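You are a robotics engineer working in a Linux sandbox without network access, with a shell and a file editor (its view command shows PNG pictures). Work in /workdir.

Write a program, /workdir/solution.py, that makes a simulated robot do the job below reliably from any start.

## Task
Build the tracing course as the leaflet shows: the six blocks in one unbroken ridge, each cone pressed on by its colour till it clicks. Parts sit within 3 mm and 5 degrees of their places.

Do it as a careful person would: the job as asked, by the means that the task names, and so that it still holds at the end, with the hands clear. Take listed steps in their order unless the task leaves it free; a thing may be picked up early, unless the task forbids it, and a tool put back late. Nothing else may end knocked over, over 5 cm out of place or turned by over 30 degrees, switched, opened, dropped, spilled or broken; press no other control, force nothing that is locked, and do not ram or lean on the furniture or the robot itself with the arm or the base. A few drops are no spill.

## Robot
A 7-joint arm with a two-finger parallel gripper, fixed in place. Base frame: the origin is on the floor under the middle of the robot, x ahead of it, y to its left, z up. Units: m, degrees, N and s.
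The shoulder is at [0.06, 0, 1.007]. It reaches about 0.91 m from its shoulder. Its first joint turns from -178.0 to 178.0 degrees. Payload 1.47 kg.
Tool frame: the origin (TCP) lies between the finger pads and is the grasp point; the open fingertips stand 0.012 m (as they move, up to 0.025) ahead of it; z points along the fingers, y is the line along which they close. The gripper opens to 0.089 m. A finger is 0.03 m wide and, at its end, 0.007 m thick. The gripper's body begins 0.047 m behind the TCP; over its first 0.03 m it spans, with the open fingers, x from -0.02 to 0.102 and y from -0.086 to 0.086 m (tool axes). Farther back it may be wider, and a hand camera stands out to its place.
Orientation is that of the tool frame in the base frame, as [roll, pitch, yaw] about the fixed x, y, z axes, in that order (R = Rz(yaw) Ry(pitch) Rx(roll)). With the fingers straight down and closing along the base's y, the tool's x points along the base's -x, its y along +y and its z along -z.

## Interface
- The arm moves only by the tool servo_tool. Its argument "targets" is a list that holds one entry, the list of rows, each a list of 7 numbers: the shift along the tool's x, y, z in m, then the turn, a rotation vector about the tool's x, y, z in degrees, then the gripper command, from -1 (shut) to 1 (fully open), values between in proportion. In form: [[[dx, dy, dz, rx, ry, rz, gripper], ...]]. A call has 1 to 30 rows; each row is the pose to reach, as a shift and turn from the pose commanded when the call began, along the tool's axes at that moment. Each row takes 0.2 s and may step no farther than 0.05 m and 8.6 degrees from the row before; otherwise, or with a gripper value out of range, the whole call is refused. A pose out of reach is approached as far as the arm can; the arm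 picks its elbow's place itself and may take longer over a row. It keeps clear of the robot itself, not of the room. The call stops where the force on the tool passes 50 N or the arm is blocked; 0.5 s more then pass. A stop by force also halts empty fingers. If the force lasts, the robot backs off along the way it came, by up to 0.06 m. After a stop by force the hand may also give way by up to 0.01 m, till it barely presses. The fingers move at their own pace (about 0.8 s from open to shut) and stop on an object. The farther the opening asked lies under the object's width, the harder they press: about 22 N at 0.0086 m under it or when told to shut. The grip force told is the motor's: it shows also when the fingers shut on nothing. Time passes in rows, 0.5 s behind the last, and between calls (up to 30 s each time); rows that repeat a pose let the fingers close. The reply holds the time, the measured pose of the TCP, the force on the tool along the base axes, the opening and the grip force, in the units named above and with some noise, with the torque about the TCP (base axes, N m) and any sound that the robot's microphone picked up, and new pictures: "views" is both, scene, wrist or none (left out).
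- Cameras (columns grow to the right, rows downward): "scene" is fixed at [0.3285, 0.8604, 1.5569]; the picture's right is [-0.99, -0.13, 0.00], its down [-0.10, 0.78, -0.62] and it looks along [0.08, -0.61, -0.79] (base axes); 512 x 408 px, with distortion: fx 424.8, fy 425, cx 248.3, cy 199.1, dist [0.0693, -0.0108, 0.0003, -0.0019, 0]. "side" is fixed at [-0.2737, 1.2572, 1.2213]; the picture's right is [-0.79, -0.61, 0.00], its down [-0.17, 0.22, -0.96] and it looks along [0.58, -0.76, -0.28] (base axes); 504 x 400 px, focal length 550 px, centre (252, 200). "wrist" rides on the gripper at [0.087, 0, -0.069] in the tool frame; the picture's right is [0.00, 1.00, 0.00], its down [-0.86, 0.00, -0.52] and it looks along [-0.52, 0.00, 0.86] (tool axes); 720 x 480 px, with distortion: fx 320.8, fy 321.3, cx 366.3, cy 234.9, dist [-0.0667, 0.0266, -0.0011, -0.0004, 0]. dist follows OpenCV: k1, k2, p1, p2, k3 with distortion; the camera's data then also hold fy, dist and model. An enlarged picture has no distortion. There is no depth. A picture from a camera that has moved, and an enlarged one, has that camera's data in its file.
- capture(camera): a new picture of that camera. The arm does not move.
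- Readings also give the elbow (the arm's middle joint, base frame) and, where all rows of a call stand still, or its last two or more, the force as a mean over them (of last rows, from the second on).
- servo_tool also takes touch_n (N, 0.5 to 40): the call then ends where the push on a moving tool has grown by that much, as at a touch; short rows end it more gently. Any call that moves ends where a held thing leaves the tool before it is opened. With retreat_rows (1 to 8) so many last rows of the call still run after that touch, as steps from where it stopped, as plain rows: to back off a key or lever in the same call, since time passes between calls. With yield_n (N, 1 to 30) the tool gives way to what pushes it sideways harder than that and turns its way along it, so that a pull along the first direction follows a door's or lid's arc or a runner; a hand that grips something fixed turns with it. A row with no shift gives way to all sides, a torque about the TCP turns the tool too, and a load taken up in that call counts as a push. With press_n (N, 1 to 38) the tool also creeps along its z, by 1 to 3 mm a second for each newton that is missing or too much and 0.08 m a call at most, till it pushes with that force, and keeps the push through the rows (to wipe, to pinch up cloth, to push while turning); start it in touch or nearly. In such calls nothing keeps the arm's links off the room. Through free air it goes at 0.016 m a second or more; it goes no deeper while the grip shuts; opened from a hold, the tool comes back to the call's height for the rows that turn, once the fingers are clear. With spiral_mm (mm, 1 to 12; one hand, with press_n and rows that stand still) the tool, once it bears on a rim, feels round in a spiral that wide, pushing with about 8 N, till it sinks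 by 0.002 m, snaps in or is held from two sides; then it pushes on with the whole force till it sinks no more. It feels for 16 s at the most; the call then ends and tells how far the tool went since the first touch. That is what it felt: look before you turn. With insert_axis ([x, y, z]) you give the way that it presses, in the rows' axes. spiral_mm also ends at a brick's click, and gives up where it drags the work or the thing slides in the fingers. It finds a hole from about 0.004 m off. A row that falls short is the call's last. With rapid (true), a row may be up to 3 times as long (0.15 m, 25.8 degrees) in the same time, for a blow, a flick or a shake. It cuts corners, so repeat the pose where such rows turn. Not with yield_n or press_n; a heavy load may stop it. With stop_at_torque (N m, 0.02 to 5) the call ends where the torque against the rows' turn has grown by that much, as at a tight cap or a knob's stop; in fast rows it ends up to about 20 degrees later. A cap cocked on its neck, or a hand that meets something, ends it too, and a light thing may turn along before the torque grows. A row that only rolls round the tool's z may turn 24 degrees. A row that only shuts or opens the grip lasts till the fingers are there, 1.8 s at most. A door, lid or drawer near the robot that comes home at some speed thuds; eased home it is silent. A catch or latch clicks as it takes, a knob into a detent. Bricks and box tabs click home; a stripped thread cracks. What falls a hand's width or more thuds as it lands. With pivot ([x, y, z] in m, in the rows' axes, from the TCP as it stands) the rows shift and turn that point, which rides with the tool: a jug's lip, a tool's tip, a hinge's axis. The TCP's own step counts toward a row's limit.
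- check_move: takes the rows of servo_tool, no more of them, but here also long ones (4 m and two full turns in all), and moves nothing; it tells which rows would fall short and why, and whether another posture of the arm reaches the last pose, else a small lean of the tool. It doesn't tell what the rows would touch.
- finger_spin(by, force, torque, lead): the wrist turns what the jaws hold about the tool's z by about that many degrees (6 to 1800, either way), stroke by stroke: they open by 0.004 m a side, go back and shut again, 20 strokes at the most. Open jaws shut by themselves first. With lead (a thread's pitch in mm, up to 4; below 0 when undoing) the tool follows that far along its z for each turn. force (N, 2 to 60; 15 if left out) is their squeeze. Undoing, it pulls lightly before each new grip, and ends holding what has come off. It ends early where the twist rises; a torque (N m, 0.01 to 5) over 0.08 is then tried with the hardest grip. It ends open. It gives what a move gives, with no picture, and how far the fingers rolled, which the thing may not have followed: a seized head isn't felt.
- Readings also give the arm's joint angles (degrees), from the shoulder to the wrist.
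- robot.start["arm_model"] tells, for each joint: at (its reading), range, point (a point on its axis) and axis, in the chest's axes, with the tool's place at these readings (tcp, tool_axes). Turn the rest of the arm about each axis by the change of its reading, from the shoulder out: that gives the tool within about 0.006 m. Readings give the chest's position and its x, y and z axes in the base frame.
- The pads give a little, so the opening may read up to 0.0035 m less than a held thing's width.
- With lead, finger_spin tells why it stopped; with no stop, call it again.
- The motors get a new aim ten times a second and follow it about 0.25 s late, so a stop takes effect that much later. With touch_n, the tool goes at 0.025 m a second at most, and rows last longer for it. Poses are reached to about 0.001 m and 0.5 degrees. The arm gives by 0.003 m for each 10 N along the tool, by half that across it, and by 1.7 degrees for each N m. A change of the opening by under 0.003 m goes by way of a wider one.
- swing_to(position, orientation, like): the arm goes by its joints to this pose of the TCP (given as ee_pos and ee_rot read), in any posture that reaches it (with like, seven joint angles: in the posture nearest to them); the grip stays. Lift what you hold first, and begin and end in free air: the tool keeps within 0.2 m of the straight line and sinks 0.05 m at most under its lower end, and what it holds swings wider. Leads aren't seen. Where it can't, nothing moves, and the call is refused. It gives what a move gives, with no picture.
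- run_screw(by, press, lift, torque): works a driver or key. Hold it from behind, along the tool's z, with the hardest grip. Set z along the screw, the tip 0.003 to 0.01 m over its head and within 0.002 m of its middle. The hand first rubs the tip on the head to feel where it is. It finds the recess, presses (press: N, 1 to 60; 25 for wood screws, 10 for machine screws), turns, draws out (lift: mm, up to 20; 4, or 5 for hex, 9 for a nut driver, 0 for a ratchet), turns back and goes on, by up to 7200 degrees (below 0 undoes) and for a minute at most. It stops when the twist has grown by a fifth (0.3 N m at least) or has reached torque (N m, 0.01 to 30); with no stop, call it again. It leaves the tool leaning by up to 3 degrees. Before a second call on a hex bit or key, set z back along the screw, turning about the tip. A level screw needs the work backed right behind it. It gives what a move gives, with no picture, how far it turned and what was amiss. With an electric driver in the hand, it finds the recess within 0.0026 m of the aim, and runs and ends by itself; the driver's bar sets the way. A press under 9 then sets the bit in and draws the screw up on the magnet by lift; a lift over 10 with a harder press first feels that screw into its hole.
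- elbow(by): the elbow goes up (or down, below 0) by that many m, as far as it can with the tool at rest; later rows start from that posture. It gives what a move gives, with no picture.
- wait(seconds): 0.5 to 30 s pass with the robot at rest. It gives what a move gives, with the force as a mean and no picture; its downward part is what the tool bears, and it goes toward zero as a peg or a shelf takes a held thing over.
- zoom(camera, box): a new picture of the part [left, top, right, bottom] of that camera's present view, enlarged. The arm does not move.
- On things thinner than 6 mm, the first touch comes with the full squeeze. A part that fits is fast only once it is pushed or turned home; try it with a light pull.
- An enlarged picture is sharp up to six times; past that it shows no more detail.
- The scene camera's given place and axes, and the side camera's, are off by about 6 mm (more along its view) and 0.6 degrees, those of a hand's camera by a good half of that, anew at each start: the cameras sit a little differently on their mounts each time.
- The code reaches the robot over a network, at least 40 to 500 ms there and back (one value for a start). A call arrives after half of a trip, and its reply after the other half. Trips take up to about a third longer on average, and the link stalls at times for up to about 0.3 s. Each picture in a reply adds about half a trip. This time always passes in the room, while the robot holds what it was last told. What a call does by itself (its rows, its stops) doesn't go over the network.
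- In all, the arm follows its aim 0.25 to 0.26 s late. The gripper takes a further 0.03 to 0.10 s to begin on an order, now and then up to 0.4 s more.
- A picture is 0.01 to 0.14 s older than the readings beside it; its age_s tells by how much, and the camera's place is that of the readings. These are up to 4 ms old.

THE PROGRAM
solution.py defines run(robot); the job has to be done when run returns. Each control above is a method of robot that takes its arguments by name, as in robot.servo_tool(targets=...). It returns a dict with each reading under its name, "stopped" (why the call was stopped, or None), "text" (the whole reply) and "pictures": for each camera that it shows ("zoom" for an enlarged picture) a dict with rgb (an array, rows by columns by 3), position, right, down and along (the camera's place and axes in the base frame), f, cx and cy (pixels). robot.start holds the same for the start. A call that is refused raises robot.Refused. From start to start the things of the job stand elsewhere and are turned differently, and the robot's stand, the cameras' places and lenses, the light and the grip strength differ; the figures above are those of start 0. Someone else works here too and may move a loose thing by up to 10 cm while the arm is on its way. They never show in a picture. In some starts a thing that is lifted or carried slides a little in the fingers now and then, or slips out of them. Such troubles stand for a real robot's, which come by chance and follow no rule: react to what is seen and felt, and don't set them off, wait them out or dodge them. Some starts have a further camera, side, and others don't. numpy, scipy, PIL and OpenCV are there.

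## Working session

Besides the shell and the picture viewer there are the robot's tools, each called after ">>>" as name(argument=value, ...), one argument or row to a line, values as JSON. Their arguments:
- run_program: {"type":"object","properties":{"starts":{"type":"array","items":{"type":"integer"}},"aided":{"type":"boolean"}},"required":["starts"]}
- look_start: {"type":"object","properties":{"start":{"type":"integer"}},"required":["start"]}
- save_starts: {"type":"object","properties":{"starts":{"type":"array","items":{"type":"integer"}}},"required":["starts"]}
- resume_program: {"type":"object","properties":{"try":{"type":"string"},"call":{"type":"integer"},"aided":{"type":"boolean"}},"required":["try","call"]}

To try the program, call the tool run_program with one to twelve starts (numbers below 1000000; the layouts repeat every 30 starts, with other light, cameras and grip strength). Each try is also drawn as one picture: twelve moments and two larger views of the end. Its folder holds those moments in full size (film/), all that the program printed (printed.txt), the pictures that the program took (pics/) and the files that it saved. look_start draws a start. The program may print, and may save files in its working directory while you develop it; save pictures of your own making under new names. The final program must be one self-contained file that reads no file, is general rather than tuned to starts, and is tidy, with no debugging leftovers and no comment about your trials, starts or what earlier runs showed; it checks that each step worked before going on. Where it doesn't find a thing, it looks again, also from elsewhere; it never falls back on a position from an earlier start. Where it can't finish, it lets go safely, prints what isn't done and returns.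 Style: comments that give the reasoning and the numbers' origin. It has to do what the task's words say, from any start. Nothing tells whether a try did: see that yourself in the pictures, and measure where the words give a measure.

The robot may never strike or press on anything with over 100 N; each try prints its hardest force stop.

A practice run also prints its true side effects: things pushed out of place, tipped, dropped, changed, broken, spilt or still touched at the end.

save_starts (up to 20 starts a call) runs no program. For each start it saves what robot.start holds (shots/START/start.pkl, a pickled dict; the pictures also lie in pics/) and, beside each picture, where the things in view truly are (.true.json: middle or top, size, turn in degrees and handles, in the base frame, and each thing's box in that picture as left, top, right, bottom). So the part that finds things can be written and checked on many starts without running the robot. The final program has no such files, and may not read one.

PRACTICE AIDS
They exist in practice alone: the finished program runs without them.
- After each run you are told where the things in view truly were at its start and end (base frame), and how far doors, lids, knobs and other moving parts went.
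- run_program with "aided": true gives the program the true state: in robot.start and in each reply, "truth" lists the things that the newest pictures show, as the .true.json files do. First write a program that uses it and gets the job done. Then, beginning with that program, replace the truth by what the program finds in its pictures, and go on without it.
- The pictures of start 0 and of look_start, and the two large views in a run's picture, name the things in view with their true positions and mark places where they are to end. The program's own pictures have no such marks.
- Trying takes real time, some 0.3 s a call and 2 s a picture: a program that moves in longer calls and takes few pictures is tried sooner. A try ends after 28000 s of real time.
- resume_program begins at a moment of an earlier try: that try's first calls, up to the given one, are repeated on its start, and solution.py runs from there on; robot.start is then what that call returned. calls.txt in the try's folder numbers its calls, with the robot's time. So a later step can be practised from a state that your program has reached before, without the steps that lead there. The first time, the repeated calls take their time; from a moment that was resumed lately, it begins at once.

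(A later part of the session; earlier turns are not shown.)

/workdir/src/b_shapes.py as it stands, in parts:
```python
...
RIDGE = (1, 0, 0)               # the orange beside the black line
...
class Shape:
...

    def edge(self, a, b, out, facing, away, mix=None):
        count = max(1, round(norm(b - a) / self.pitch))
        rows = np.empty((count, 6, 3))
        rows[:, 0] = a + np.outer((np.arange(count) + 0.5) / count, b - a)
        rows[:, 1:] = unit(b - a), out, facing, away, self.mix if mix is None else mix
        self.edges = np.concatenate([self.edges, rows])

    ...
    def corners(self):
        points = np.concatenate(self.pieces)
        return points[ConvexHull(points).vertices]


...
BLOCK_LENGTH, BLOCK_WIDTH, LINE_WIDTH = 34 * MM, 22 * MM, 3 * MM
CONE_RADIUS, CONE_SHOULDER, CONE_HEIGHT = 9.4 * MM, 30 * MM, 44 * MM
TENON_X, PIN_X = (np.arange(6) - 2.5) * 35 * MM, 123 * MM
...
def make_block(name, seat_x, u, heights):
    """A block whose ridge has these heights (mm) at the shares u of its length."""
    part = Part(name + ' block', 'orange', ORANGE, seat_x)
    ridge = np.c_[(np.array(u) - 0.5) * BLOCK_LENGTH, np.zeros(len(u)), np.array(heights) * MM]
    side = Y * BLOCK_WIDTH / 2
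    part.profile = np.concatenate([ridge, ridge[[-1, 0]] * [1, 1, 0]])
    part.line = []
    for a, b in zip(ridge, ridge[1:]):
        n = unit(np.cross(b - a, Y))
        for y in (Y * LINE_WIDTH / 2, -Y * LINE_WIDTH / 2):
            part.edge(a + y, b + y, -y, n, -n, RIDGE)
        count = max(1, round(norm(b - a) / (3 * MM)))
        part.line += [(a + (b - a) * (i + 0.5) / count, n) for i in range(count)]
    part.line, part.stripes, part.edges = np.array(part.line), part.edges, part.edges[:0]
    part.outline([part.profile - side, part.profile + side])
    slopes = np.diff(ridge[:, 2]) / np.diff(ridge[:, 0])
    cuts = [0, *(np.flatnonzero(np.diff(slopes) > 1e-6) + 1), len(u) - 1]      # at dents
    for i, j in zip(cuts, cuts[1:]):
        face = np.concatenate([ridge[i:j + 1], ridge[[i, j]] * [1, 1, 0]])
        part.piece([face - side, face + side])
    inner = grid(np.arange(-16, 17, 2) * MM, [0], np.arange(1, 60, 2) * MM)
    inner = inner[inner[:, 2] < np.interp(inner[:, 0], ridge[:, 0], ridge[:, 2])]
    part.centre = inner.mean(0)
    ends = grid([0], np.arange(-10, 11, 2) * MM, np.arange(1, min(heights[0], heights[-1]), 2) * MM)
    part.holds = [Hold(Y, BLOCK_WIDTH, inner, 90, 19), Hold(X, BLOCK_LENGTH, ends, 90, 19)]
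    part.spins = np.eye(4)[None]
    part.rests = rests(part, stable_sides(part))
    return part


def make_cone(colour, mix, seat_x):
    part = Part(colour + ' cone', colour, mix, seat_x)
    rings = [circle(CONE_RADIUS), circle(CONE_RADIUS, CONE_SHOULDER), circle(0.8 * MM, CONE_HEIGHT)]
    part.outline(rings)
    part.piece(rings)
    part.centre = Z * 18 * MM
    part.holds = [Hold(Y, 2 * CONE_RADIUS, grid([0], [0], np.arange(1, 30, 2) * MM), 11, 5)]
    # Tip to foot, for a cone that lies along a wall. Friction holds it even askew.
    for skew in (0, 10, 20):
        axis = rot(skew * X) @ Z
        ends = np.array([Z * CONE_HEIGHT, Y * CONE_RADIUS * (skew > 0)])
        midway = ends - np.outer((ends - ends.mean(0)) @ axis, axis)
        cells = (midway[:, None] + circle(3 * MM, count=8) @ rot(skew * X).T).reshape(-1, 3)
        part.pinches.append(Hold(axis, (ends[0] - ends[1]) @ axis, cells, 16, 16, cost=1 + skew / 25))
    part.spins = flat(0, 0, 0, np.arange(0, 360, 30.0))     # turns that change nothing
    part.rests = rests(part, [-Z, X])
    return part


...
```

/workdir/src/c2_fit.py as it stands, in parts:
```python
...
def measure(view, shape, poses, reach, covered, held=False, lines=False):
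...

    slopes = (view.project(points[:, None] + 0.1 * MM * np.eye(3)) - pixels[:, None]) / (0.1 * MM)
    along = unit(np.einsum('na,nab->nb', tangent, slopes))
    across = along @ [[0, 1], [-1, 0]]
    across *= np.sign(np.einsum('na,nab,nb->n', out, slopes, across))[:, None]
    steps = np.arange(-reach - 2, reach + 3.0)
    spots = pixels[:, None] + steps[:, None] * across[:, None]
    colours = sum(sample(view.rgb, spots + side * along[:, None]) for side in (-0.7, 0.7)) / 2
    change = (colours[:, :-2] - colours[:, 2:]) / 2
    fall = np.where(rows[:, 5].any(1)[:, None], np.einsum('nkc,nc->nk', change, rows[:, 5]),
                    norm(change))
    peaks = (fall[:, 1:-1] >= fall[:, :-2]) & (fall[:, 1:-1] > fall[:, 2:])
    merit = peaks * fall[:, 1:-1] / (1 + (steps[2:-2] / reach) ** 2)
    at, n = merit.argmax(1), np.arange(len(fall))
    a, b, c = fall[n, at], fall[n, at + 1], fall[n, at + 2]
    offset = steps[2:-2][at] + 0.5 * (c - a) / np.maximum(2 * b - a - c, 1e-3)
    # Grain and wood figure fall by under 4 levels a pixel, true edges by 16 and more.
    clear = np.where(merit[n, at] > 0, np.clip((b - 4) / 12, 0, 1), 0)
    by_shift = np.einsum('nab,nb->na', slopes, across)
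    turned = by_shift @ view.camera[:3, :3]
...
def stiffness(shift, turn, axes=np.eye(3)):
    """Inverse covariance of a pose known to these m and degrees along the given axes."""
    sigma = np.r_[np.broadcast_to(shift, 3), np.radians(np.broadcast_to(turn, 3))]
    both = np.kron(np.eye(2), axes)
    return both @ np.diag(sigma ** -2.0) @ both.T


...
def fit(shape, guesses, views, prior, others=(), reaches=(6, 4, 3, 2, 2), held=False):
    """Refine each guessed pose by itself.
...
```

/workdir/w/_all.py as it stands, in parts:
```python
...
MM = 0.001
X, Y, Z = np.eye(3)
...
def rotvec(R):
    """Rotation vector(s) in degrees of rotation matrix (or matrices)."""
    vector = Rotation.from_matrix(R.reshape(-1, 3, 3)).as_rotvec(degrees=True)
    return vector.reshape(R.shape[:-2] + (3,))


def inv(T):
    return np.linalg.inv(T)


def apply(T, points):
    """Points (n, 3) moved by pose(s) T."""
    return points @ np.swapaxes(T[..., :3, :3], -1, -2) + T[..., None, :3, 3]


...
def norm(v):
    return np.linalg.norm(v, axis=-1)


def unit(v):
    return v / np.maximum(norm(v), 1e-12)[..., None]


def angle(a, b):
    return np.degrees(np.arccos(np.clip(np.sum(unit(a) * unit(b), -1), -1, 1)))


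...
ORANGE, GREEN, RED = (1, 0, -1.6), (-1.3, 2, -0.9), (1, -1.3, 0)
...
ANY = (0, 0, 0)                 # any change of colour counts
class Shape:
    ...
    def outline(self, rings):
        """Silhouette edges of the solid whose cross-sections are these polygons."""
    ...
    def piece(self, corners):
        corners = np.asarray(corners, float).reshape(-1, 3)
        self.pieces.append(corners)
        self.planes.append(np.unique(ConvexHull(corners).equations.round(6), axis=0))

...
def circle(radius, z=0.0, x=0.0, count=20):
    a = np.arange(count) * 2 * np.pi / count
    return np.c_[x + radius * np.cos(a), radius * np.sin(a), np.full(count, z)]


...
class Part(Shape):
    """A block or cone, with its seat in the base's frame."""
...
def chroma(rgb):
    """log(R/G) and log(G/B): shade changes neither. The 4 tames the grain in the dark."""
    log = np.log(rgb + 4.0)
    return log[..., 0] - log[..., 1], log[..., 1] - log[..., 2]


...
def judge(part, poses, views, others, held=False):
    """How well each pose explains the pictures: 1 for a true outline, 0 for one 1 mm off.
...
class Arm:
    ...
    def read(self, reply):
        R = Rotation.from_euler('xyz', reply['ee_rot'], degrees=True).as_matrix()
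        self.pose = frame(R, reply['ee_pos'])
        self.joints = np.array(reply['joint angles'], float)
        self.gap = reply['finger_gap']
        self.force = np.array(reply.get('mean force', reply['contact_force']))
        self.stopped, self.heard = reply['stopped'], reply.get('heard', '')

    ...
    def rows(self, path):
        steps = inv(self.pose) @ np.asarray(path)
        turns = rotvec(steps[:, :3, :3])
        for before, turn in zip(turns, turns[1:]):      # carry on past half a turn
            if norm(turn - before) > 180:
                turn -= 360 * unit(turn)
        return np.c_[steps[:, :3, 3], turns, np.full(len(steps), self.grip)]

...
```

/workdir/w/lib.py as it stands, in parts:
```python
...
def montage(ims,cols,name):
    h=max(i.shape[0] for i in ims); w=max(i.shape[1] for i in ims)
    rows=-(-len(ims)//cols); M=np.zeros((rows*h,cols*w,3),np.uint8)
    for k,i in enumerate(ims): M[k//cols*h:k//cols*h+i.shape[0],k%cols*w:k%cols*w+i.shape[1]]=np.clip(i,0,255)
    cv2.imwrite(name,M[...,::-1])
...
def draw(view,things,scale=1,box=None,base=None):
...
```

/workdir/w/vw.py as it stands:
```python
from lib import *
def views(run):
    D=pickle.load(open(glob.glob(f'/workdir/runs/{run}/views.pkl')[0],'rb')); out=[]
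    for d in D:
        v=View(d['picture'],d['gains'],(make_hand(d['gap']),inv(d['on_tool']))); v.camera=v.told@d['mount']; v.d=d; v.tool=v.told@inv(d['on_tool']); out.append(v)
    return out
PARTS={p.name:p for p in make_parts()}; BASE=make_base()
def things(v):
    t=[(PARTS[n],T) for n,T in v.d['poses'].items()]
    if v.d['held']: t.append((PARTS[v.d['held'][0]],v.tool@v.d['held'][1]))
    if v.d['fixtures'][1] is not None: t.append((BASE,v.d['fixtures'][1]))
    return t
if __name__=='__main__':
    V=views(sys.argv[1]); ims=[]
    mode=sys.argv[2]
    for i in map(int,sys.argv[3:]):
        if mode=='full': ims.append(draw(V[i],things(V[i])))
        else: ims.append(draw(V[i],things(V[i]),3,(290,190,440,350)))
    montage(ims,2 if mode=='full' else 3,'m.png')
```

View /workdir/w/m.png

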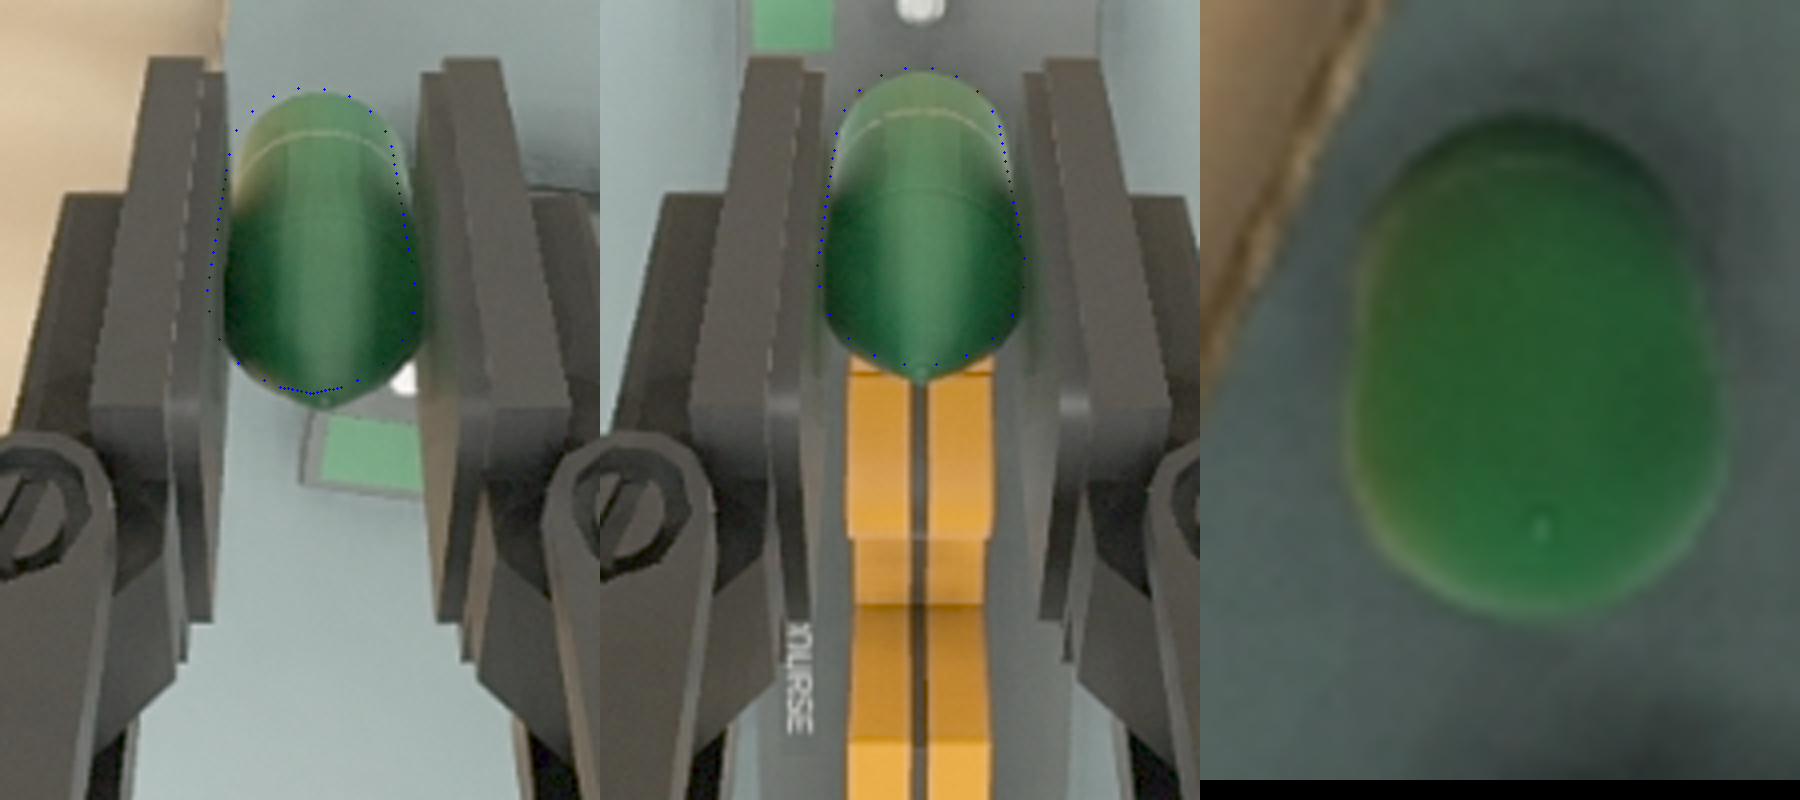

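```bash
cd /workdir/w && cat > t15.py <<'E'
from vw import *
V=views('015_start12')
ims=[]
for i in (33,34,41,44):
    v=V[i]; u,w=chroma(v.rgb); box=(320,265,410,375)
    L=np.log(v.rgb+10); 
    gx=np.sqrt(sum(cv2.Sobel(L[...,c],-1,1,0)**2+cv2.Sobel(L[...,c],-1,0,1)**2 for c in range(3)))/8
    g=np.clip(-u*200+60,0,255)
    ims.append(np.vstack([draw(v,[],4,box,base=np.dstack([g]*3)),draw(v,[],4,box,base=np.dstack([gx*800]*3))]))
montage(ims,4,'m.png')
v=V[41]
for y in (300,330): print(v.rgb[y,333:352].round().astype(int).T)
print(v.rgb[272:286,370].round().astype(int).T)
print(v.rgb[348:362,370].round().astype(int).T)
E
python3 t15.py
```

```text
[[41 40 40 40 41 32 32 34 34 34 32 34 31 28 35 57 73 58 45]
 [37 37 37 36 37 30 29 30 30 32 32 35 34 33 42 65 87 76 65]
 [30 30 29 29 32 25 23 25 26 26 25 26 23 22 30 53 70 57 46]]
[[41 37 31 32 31 32 32 32 32 30 25 17 13  5  2  4  2  2  4]
 [38 35 28 30 29 32 33 33 35 36 32 24 23 16 15 17 18 19 21]
 [33 30 23 26 26 26 27 27 26 25 20 13 12  5  5  5  5  6  7]]
[[51 48 47 47 45 43 65 61 61 60 59 58 57 58]
 [54 52 50 50 50 53 81 82 83 83 82 81 79 80]
 [50 48 47 47 43 39 55 48 47 47 47 46 43 43]]
[[28 30 28 24 37 37 34 45 40 32 36 36 36 35]
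 [65 68 64 60 70 68 59 59 43 29 29 29 30 29]
 [39 41 38 33 46 45 36 41 29 18 19 20 21 21]]
```

View /workdir/w/m.png

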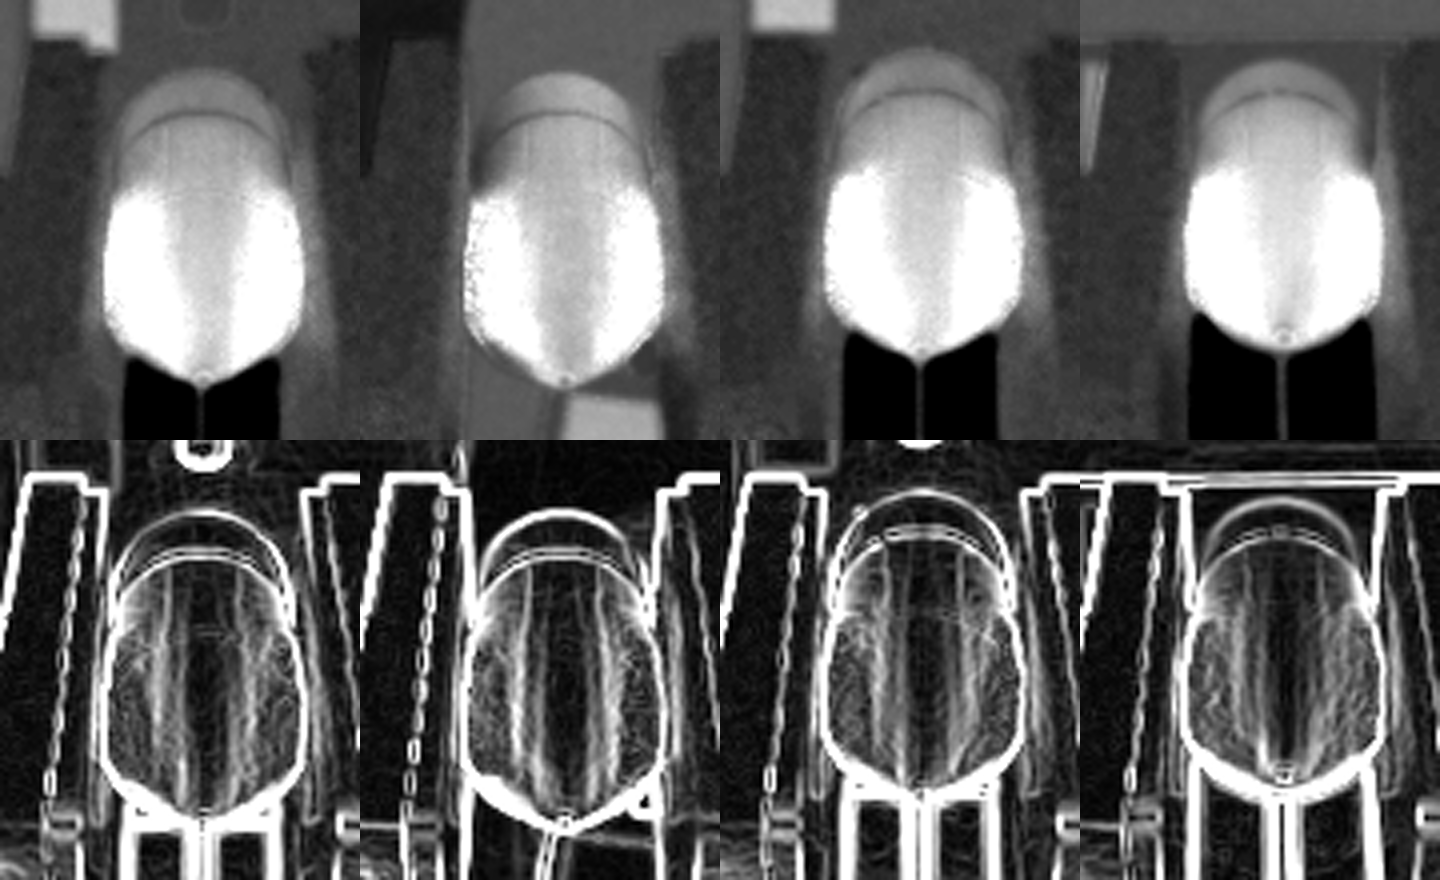

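```bash
cd /workdir && python3 - <<'E'
p='src/c2_fit.py'; s=open(p).read()
s=s.replace("""    change = (colours[:, :-2] - colours[:, 2:]) / 2
    fall = np.where(rows[:, 5].any(1)[:, None], np.einsum('nkc,nc->nk', change, rows[:, 5]),
                    norm(change))
""","""    if held and shape.is_cone:      # its flanks are black in the pads' shade: compare by ratio
        colours, rows[:, 5] = 100 * np.log(colours + 10), ANY
    change = (colours[:, :-2] - colours[:, 2:]) / 2
    fall = np.where(rows[:, 5].any(1)[:, None], np.einsum('nkc,nc->nk', change, rows[:, 5]),
                    norm(change))
""")
open(p,'w').write(s)
E
cd w; cat > t15.py <<'E'
from vw import *
V=views('015_start12')
def cone(R,sh,tip,H=44):
    part = Part('green cone','green',GREEN,0)
    rings=[circle(R*MM),circle(R*MM,sh*MM),circle(tip*MM,H*MM)]
    part.outline(rings); part.piece(rings); return part
G={33:V[33].d['held'][1],34:V[34].d['held'][1],41:V[41].d['held'][1],42:V[41].d['held'][1]}
def tr(c,show=False):
    sc=[]
    for i,g in G.items():
        v=V[i]; prior=stiffness([3*MM,MM,3*MM],[.5,5,.5],v.tool[:3,:3])
        P=fit(c,v.tool@g,[v],prior,[],(8,5,3,2,2),held=True); sc.append(judge(c,P,[v],[],True)[0])
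        h=inv(v.tool)@P[0]; t=v.d['truth']['start cone']
        if show: print(i,round(sc[-1],2),((h-g)[:3,3]*1e3).round(1),rotvec(h[:3,:3]@g[:3,:3].T).round(1),'err',((apply(P[0],Z[None]*.022)[0]-t['centre'])*1e3).round(1),angle(P[0,:3,2],Z).round(1),t['tilt'])
    return np.mean(sc)
for a in [(9.4,30,.8),(9.2,30,.8),(9.6,30,.8),(9.4,29,.8),(9.4,31,.8),(9.4,30,1.3),(9.4,30,1.8),(9.4,29,1.3),(9.4,28,1.3),(9.4,30,.3)]:
    print(a,round(tr(cone(*a)),3))
tr(cone(9.4,30,.8),True); tr(cone(9.4,30,1.3),True)
E
python3 t15.py
```

```text
(9.4, 30, 0.8) 0.739
(9.2, 30, 0.8) 0.752
(9.6, 30, 0.8) 0.751
(9.4, 29, 0.8) 0.752
(9.4, 31, 0.8) 0.714
(9.4, 30, 1.3) 0.731
(9.4, 30, 1.8) 0.731
(9.4, 29, 1.3) 0.74
(9.4, 28, 1.3) 0.705
(9.4, 30, 0.3) 0.732
33 0.8 [-0.2  1.2 -0.2] [-0.2  1.8 -0. ] err [ 1.2 -0.8  0.9] 2.1 1
34 0.77 [-0.6  1.2 -0. ] [-0.1  1.5 -0. ] err [-0.2 -0.3  0.2] 0.8 0
41 0.8 [-0.9  0.5  0.6] [-0.5  2.2 -0.1] err [ 0.4 -0.3 -0.1] 2.2 1
42 0.59 [ 0.3 -0.   0.2] [0.4 3.2 0. ] err [0.8 0.4 0.1] 21.7 19
33 0.78 [ 0.1  1.2 -0.7] [-0.1  0.7 -0.1] err [ 1.2 -0.4  1.5] 1.1 1
34 0.76 [-0.3  1.2 -0.5] [-0.2  0.5 -0.1] err [ 0.2 -0.3  0.7] 0.3 0
41 0.79 [-0.5  0.5 -0.2] [-0.6  1.1 -0.3] err [0.4 0.3 0.8] 1.3 1
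42 0.6 [-1.3  0.2  0.4] [ 0.1  1.  -0. ] err [ 0.9  0.  -0.8] 19.5 19
```

```bash
cd /workdir && sed -i 's/CONE_RADIUS, CONE_SHOULDER, CONE_HEIGHT = 9.4 \* MM, 30 \* MM, 44 \* MM/CONE_RADIUS, CONE_SHOULDER, CONE_HEIGHT = 9.4 * MM, 29.5 * MM, 44 * MM/; s/circle(0.8 \* MM, CONE_HEIGHT)/circle(1.3 * MM, CONE_HEIGHT)/' src/b_shapes.py; grep -v "   survey" runs/015_start12/log.txt | sed -e 's/ q \[[^]]*\]//' -e 's/; the commanded pose.*is  */ /' | cut -c1-190 | awk '/STEP/{n++} n>=3 && n<=6' | grep "STEP\|view\|judge\|held\|confirm\|insert\|base\|touch_n': 3\|press"
```

```text
 138.9 STEP step block seat 20 19 22
 146.6    view 16
 146.6    judge step block 1 1.14
 146.6    confirm step block moved [ 0.7 -0.  -0.3] [ 0.4  0.1 -0.4] err [ 0.9 -0.2  1.7] tilt 0/0
 163.4    view 17
 163.4    judge step block 1 0.57
 163.4    held (array([-1.1,  1.1,  0.1]), array([0.1, 2.7, 0.1]), 'err [-1.1  2.5 -0.1] tilt 2/1')
 163.4    judge base 1 0.44
 163.4    base [0.6 0.3 0.2] [-0.4 -0.2  0.1]
 169.6    view 18
 169.6    judge step block 1 0.50
 169.6    held (array([-1.1,  0. ,  0.7]), array([ 0.2, -2.6, -0.1]), 'err [-0.6  1.9 -0.7] tilt 3/4')
 169.6    judge base 1 0.40
 169.6    base [ 0.7 -0.3 -0. ] [-0.6 -0.5  0.2]
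 172.2 #87 servo 20 {'touch_n': 3} [403.1 506.1 815.9] F [ 0.2 -0.1 -0.4] gap 0.022  stopped in row 10: the force on the tool changed by as much as was ask 
 176.0 #88 servo 3 {'press_n': 4, 'spiral_mm': 3} [401.5 508.1 807.5] F [-0.6  0.8  2.5] gap 0.022  stopped in row 3: it sank and bears again, or is held from two sides;  
 176.0    insert True rel [-1.5 -0.6 -0.4] [-0.3  0.6  0.1]
 178.7    view 19
 178.7    judge base 1 0.54
 178.7    base [ 1.2 -0.  -0.3] [-0.3 -0.3  0.1]
 178.7    judge step block 1 1.12
 178.7    confirm step block moved [0.2 0.8 0.7] [-0.5 -1.   1.1] err [0.2 1.2 1. ] tilt 0/0
 178.7 STEP hollow block seat 0 -1 22
 187.2    view 20
 187.2    judge hollow block 1 1.43
 187.2    confirm hollow block moved [-0.2 -0.5 -0.1] [ 0.1  0.2 -0.3] err [1.  0.1 1.7] tilt 0/0
 203.8    view 21
 203.8    judge hollow block 1 1.08
 203.8    held (array([-0.4,  0.9,  2.8]), array([0.3, 3.5, 0.1]), 'err [-1.2  1.3  1.1] tilt 2/2')
 203.8    judge base 1 0.62
 203.8    base [0.5 0.1 0.9] [-0.3  0.1  0.1]
 210.0    view 22
 210.0    judge hollow block 1 0.63
 210.0    held (array([-0.,  0.,  0.]), array([-0. ,  0.2, -0.2]), 'err [-0.7  0.5  1.1] tilt 2/2')
 210.0    judge base 1 0.62
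 210.0    base [ 0. -0.  0.] [ 0. -0. -0.]
 212.4 #109 servo 19 {'touch_n': 3} [401.9 473.6 818.8] F [-2.7  1.2  0.3] gap 0.0218  stopped in row 9: the force on the tool changed by as much as was aske 
 215.8 #110 servo 3 {'press_n': 4, 'spiral_mm': 3} [400.1 473.5 811. ] F [-1.1 -0.2  2.2] gap 0.0218  stopped in row 3: it sank and bears again, or is held from two sides;  
 215.8    insert True rel [-0.1 -0.8  0.5] [ 1.4 -0.   0.1]
 218.4    view 23
 218.4    judge base 1 0.63
 218.4    base [ 0.2 -0.2 -1. ] [-0.2 -0.3  0.1]
 218.4    judge hollow block 1 0.91
 218.4    confirm hollow block moved [ 0.1 -0.2  0.6] [ 0.2 -0.9  0.3] err [0.3 0.6 1. ] tilt 0/0
 218.4 STEP peak block seat 0 1 22
 224.8    view 24
 224.8    judge peak block 1 1.16
 224.8    confirm peak block moved [ 0.6 -0.4  0.2] [-0.4  0.5 -0. ] err [ 1.1 -0.2  1.5] tilt 1/0
 236.4    view 25
 236.4    judge peak block 1 1.21
 236.4    held (array([0.4, 0.9, 1.3]), array([ 0.3,  0.1, -0.2]), 'err [ 1.3 -0.3  1.9] tilt 1/1')
 236.4    judge base 1 0.39
 236.4    base [0.2 0.4 0.3] [-0.  -0.3  0.4]
 242.6    view 26
 242.6    judge peak block 1 1.30
 242.6    held (array([-0.1,  0.1,  0.1]), array([-0.1,  0. , -0.2]), 'err [ 1.3 -1.1  1.3] tilt 0/1')
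 242.6    judge base 1 0.64
 242.6    base [-0.   0.8  0.1] [ 0.  -0.   0.3]
 244.7 #129 servo 20 {'touch_n': 3} [402.  442.6 817.2] F [-0.5 -0.7 -1.1] gap 0.0217  stopped in row 7: the force on the tool changed by as much as was aske 
 249.3 #130 servo 3 {'press_n': 4, 'spiral_mm': 3} [400.6 442.7 808.2] F [-0.6 -1.8  2.4] gap 0.0217  stopped in row 3: it sank and bears again, or is held from two sides;  
 249.3    insert True rel [1.4 0.1 0.7] [ 0.1 -0.8 -0.2]
 252.2    view 27
 252.2    judge base 1 0.68
 252.2    base [0.  0.6 1.1] [ 0.  -0.   0.2]
 252.2    judge peak block 1 1.26
 252.2    confirm peak block moved [ 0.1 -0.4 -0.2] [-1.8 -0.3 -0.2] err [1.3 0.3 1.8] tilt 1/0
 252.2 STEP wave block seat 0 -1 22
 257.7    view 28
 257.7    judge wave block 1 1.48
 257.7    confirm wave block moved [-0.2 -0.5 -0.1] [-0.1 -0.4  0.6] err [ 0.3 -0.1  1.3] tilt 0/0
 270.6    view 29
 270.6    judge wave block 1 0.48
 270.6    held (array([-2.7,  1. ,  0.3]), array([ 0.2, -2.6,  0.1]), 'err [-1.4  1.2  1.1] tilt 3/1')
 270.6    judge base 1 0.66
 270.6    base [0. 0. 0.] [-0. -0. -0.]
 276.8    view 30
 276.8    judge wave block 1 0.54
 276.8    held (array([ 0.5, -0.1, -0. ]), array([0.1, 2.9, 0.1]), 'err [-1.2  1.6  0.7] tilt 3/2')
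 276.8    judge base 1 0.68
 276.8    base [0.4 0.9 0.8] [ 0.  -0.1 -0.3]
 279.6 #149 servo 19 {'touch_n': 3} [402.1 407.7 812.7] F [-0.9 -0.4  0.6] gap 0.022  stopped in row 10: the force on the tool changed by as much as was ask 
 283.5 #150 servo 3 {'press_n': 4, 'spiral_mm': 3} [400.7 407.2 804.8] F [-0.9 -0.9  2.6] gap 0.022  stopped in row 3: it sank and bears again, or is held from two sides;  
 283.5    insert True rel [-0.4 -1.2  0.4] [ 0.2 -0.2 -0.2]
 286.2    view 31
 286.2    judge base 1 0.86
 286.2    base [ 0. -0.  0.] [ 0. -0. -0.]
 286.2    judge wave block 1 1.23
 286.2    confirm wave block moved [ 0.1  0.2 -0.1] [ 0.1 -0.5  0.2] err [0.6 0.4 2. ] tilt 0/0
```

```bash
cd /workdir/w && cat > t16.py <<'E'
from vw import *
V=views(sys.argv[1]); ims=[]
for i in map(int,sys.argv[2:]):
    v=V[i]; n,g=v.d['held']; c=PARTS[n]
    prior=stiffness([3*MM,MM,3*MM],[.5,5,.5],v.tool[:3,:3]); others=[t for t in things(v)[:-2]]
    P=fit(c,v.tool@g,[v],prior,others,(12,8,5,3,2,2),held=True)
    P2=fit(c,v.tool@g,[v],prior,[],(12,8,5,3,2,2),held=True)
    print(i,n,judge(c,P,[v],others,True),judge(c,P2,[v],[],True))
    ims.append(draw(v,[(c,P2[0])],3,(290,230,440,450),base=np.clip(v.rgb/255,0,1)**0.7*255))
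montage(ims,4,'m.png')
E
python3 t16.py 015_start12 13 14 17 18 21 22 29 30
```

```text
13 arch block [1.3739] [1.2416]
14 arch block [0.8259] [1.3153]
17 step block [0.572] [0.6636]
18 step block [0.4987] [0.4473]
21 hollow block [1.0801] [1.1962]
22 hollow block [0.6307] [1.0066]
29 wave block [0.4781] [0.9361]
30 wave block [0.5552] [0.8912]
```

View /workdir/w/m.png

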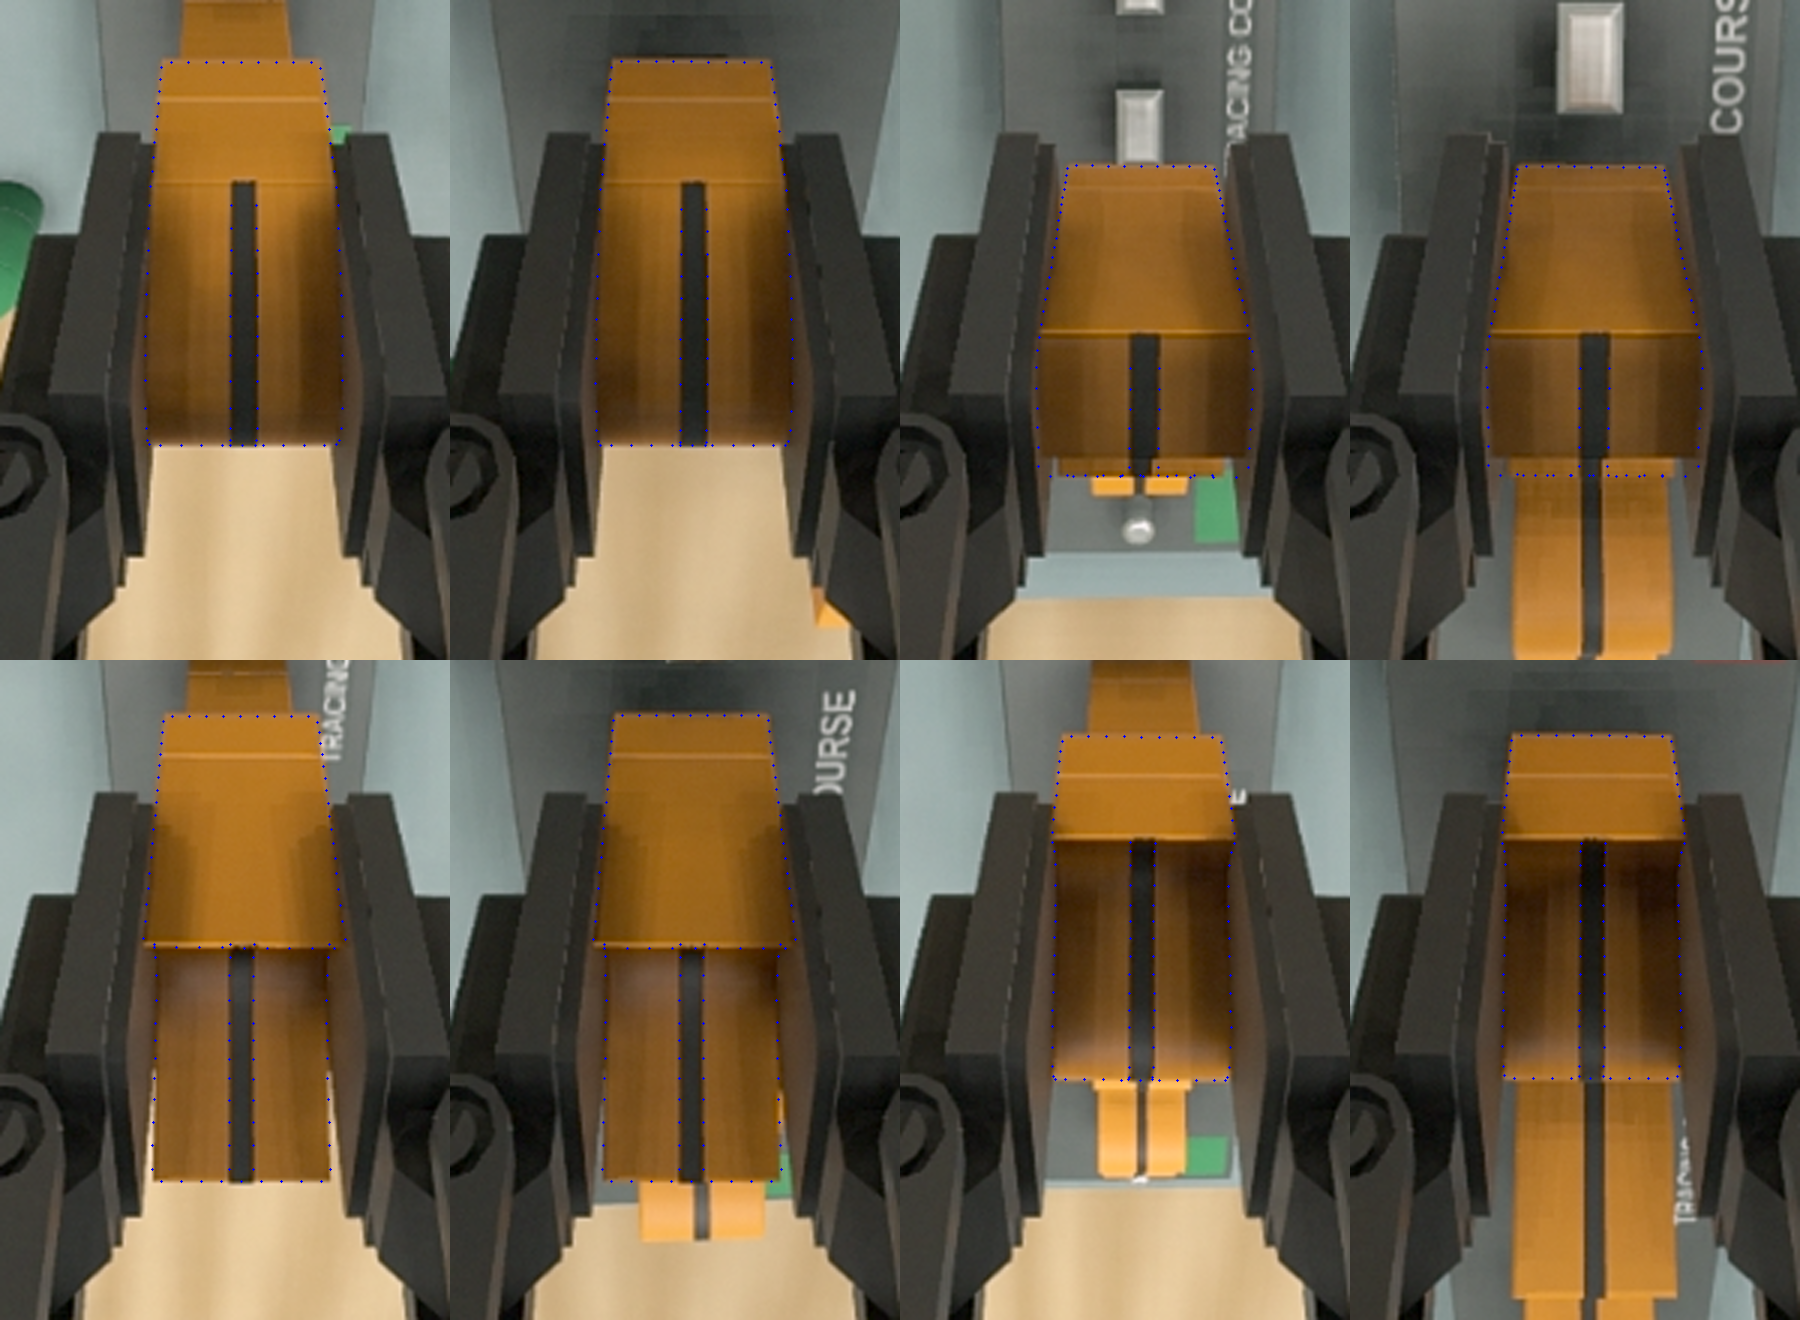

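```bash
cd /workdir && python3 - <<'E'
p='src/c2_fit.py'; s=open(p).read()
s=s.replace("""    if held and shape.is_cone:      # its flanks are black in the pads' shade: compare by ratio
        colours, rows[:, 5] = 100 * np.log(colours + 10), ANY
""","""    if held:                # in the pads' shade a part is nearly black: compare by ratio
        colours, rows[:, 5] = 100 * np.log(colours + 10), ANY
""")
open(p,'w').write(s)
p='src/b_shapes.py'; s=open(p).read()
s=s.replace("""    def edge(self, a, b, out, facing, away, mix=None):
        count = max(1, round(norm(b - a) / self.pitch))
""","""    def edge(self, a, b, out, facing, away, mix=None, count=0):
        count = count or max(1, round(norm(b - a) / self.pitch))
""")
s=s.replace("""    part.line, part.stripes, part.edges = np.array""","""    for end, inner, out in (ridge[0], ridge[1], -X), (ridge[-1], ridge[-2], X):
        # The line's ends are short, but they tell a held block's pitch: weigh them more.
        n = unit(np.cross(inner - end, Y)) * -out[0]
        part.edge(end - Y * MM / 2, end + Y * MM / 2, inner - end, n, -out, RIDGE, count=6)
    part.line, part.stripes, part.edges = np.array""")
open(p,'w').write(s)
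E
cd w; cat > t16.py <<'E'
from vw import *
V=views(sys.argv[1]); last=None
for i,v in enumerate(V):
    if not v.d['held']: last=None; continue
    n,g=v.d['held']; c=PARTS[n]
    if last is None: last=g
    g=last
    prior=stiffness([3*MM,MM,3*MM],[.5,5,.5],v.tool[:3,:3])
    P=fit(c,v.tool@g,[v],prior,[],(12,8,5,3,2,2),held=True)
    P2=fit(c,v.tool@g,[v],stiffness([.7*MM,MM,.7*MM],[.3,.3,.3],v.tool[:3,:3]),[],(8,5,3,2,2),held=True)
    o=f'{i} {n}'
    t=v.d['truth'][{'green cone':'start cone','red cone':'finish cone'}.get(n,n)]
    for Q in P,P2:
        h=inv(v.tool)@Q[0]; cen=apply(Q[0],(c.corners.max(0)+c.corners.min(0))[None]/2)[0]
        o+=f" | {judge(c,Q,[v],[],True)[0]:.2f} d {((h-g)[:3,3]*1e3).round(1)} {rotvec(h[:3,:3]@g[:3,:3].T).round(1)} err {((cen-t['centre'])*1e3).round(1)}"
    print(o)
E
python3 t16.py 015_start12
```

```text
9 ramp block | 1.56 d [-2.5  1.1  1.9] [-0.1 -0.3 -0.1] err [0.1 2.2 1.2] | 1.56 d [-2.1  1.1  1.5] [-0.1 -0.2 -0. ] err [0.1 1.8 1.5]
10 ramp block | 1.50 d [-0.8  1.1  0.5] [ 0.  0. -0.] err [0.3 0.3 2.2] | 1.51 d [-0.7  1.1  0.3] [ 0.  0. -0.] err [0.3 0.1 2.4]
13 arch block | 1.46 d [-1.9  1.1  0. ] [ 0.2 -1.9 -0.1] err [-0.6  0.6  1.4] | 1.49 d [-0.6  1.  -0.3] [ 0.2 -0.3 -0. ] err [-0.6 -0.   1.7]
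14 arch block | 1.54 d [-0.4  0.9 -0.5] [ 0.3 -0.2  0.1] err [-0.3  0.2  1.8] | 1.54 d [-0.3  0.9 -0.4] [ 0.3 -0.1  0. ] err [-0.3  0.2  1.7]
17 step block | 1.02 d [-0.4  0.8 -1. ] [ 0.4 -0.3 -0.4] err [0.2 0.6 2. ] | 1.01 d [-0.3  0.7 -1. ] [ 0.4 -0.3 -0.3] err [0.3 0.6 2. ]
18 step block | 0.96 d [-0.9  1.2 -0.1] [-0.1  0.1 -0.1] err [0.3 0.4 0.8] | 0.94 d [-0.3  0.6 -0.7] [ 0.5 -0.  -0.3] err [0.6 0.  1.5]
21 hollow block | 1.32 d [-0.4  0.9  3. ] [0.2 3.7 0.1] err [-0.5  1.1  1.1] | 1.09 d [-0.   1.1  0.1] [-0.   0.8  0.5] err [-0.5 -0.6  4. ]
22 hollow block | 1.28 d [0.  0.9 2.8] [ 0.2  3.9 -0.1] err [ 0.4 -0.   1.5] | 1.12 d [ 1.2  0.9 -0.8] [0.2 1.1 0.5] err [ 0.5 -2.7  4.9]
25 peak block | 1.23 d [0.6 0.9 1.5] [ 0.3  0.3 -0.1] err [1.4 0.6 1.7] | 1.23 d [0.6 0.9 1.3] [ 0.3  0.1 -0.1] err [1.4 0.7 1.9]
26 peak block | 0.75 d [2.  0.9 2. ] [ 0.3  2.2 -0. ] err [1.5 0.3 0.8] | 0.76 d [0.5 0.9 1.2] [ 0.3 -0.1  0. ] err [ 1.5 -0.1  1.6]
29 wave block | 1.36 d [-2.8  1.   0.6] [ 0.2 -0.7  0. ] err [-0.3  1.4  1.2] | 1.37 d [-1.6  1.1 -0.2] [0.  0.2 0. ] err [-0.3  0.4  1.9]
30 wave block | 1.44 d [-1.  1. -1.] [0.2 0.1 0.2] err [-0.   0.1  2.2] | 1.44 d [-1.  1. -1.] [0.1 0.1 0.1] err [-0.   0.1  2.2]
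33 green cone | 0.78 d [ 0.7  1.2 -1.6] [-0.1  0.4 -0.2] err [1.2 0.  2.5] | 0.78 d [ 0.3  1.2 -1.3] [-0.1  0.3 -0.1] err [ 1.2 -0.2  2.1]
34 green cone | 0.77 d [ 0.6  1.2 -1.8] [-0.2 -0.1 -0.2] err [ 0.9 -0.2  2.2] | 0.78 d [ 0.   1.2 -1.2] [-0.2  0.1 -0.1] err [ 0.5 -0.2  1.4]
41 green cone | 0.78 d [ 0.2  0.5 -1.1] [-0.6  0.6 -0.3] err [0.4 0.8 1.9] | 0.78 d [ 0.1  0.4 -1.2] [-0.4  0.4 -0.2] err [0.4 0.8 2. ]
42 green cone | 0.66 d [-0.4  0.4 -0.7] [-0.4  0.5 -0.3] err [0.9 0.2 0.7] | 0.64 d [-0.4  0.2 -0.9] [-0.1  0.3 -0.1] err [0.9 0.2 0.9]
43 green cone | 0.67 d [-0.3  0.5 -1.4] [-0.4 -0.6 -0.2] err [ 1.1 -0.   2.1] | 0.64 d [-0.8  0.2 -0.7] [-0.  0. -0.] err [ 1.1 -0.2  1.2]
44 green cone | 0.62 d [ 0.2  0.5 -1.5] [-0.3 -0.5 -0.1] err [0.7 0.6 1.8] | 0.61 d [-1.6  0.3 -0. ] [ 0.1 -0.4  0. ] err [ 0.6  0.  -0.5]
45 green cone | 0.52 d [-3.1  0.3 -0.5] [ 0.1 -2.9  0. ] err [ 0.1 -0.1 -0.9] | 0.27 d [-1.1  0.2  0.4] [ 0.2 -0.3  0. ] err [ 0.3  1.1 -0.6]
52 green cone | 0.75 d [-1.4  0.  -0.4] [-0.3 -0.  -0.1] err [0.6 1.4 1.4] | 0.76 d [-1.  -0.  -0.8] [-0.2 -0.1 -0.1] err [0.6 1.7 1.9]
53 green cone | 0.65 d [-3.8  0.3  1.9] [-0.6  0.5 -0.2] err [ 0.7 -0.  -2.1] | 0.66 d [-2.3  0.1  0.3] [-0.1 -0.2 -0.1] err [ 1.2  1.  -0. ]
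60 green cone | 0.77 d [-1.7  0.3 -0.5] [ 0.1 -0.3 -0.1] err [0.7 1.2 0.2] | 0.77 d [-1.5  0.2 -0.6] [ 0.1 -0.2 -0. ] err [0.7 1.4 0.4]
61 green cone | 0.67 d [-2.1  0.2 -0.5] [ 0.1 -0.7 -0.1] err [ 1.1  1.  -0.2] | 0.66 d [-2.   0.2 -0.4] [ 0.1 -0.4 -0. ] err [ 1.   1.  -0.2]
```

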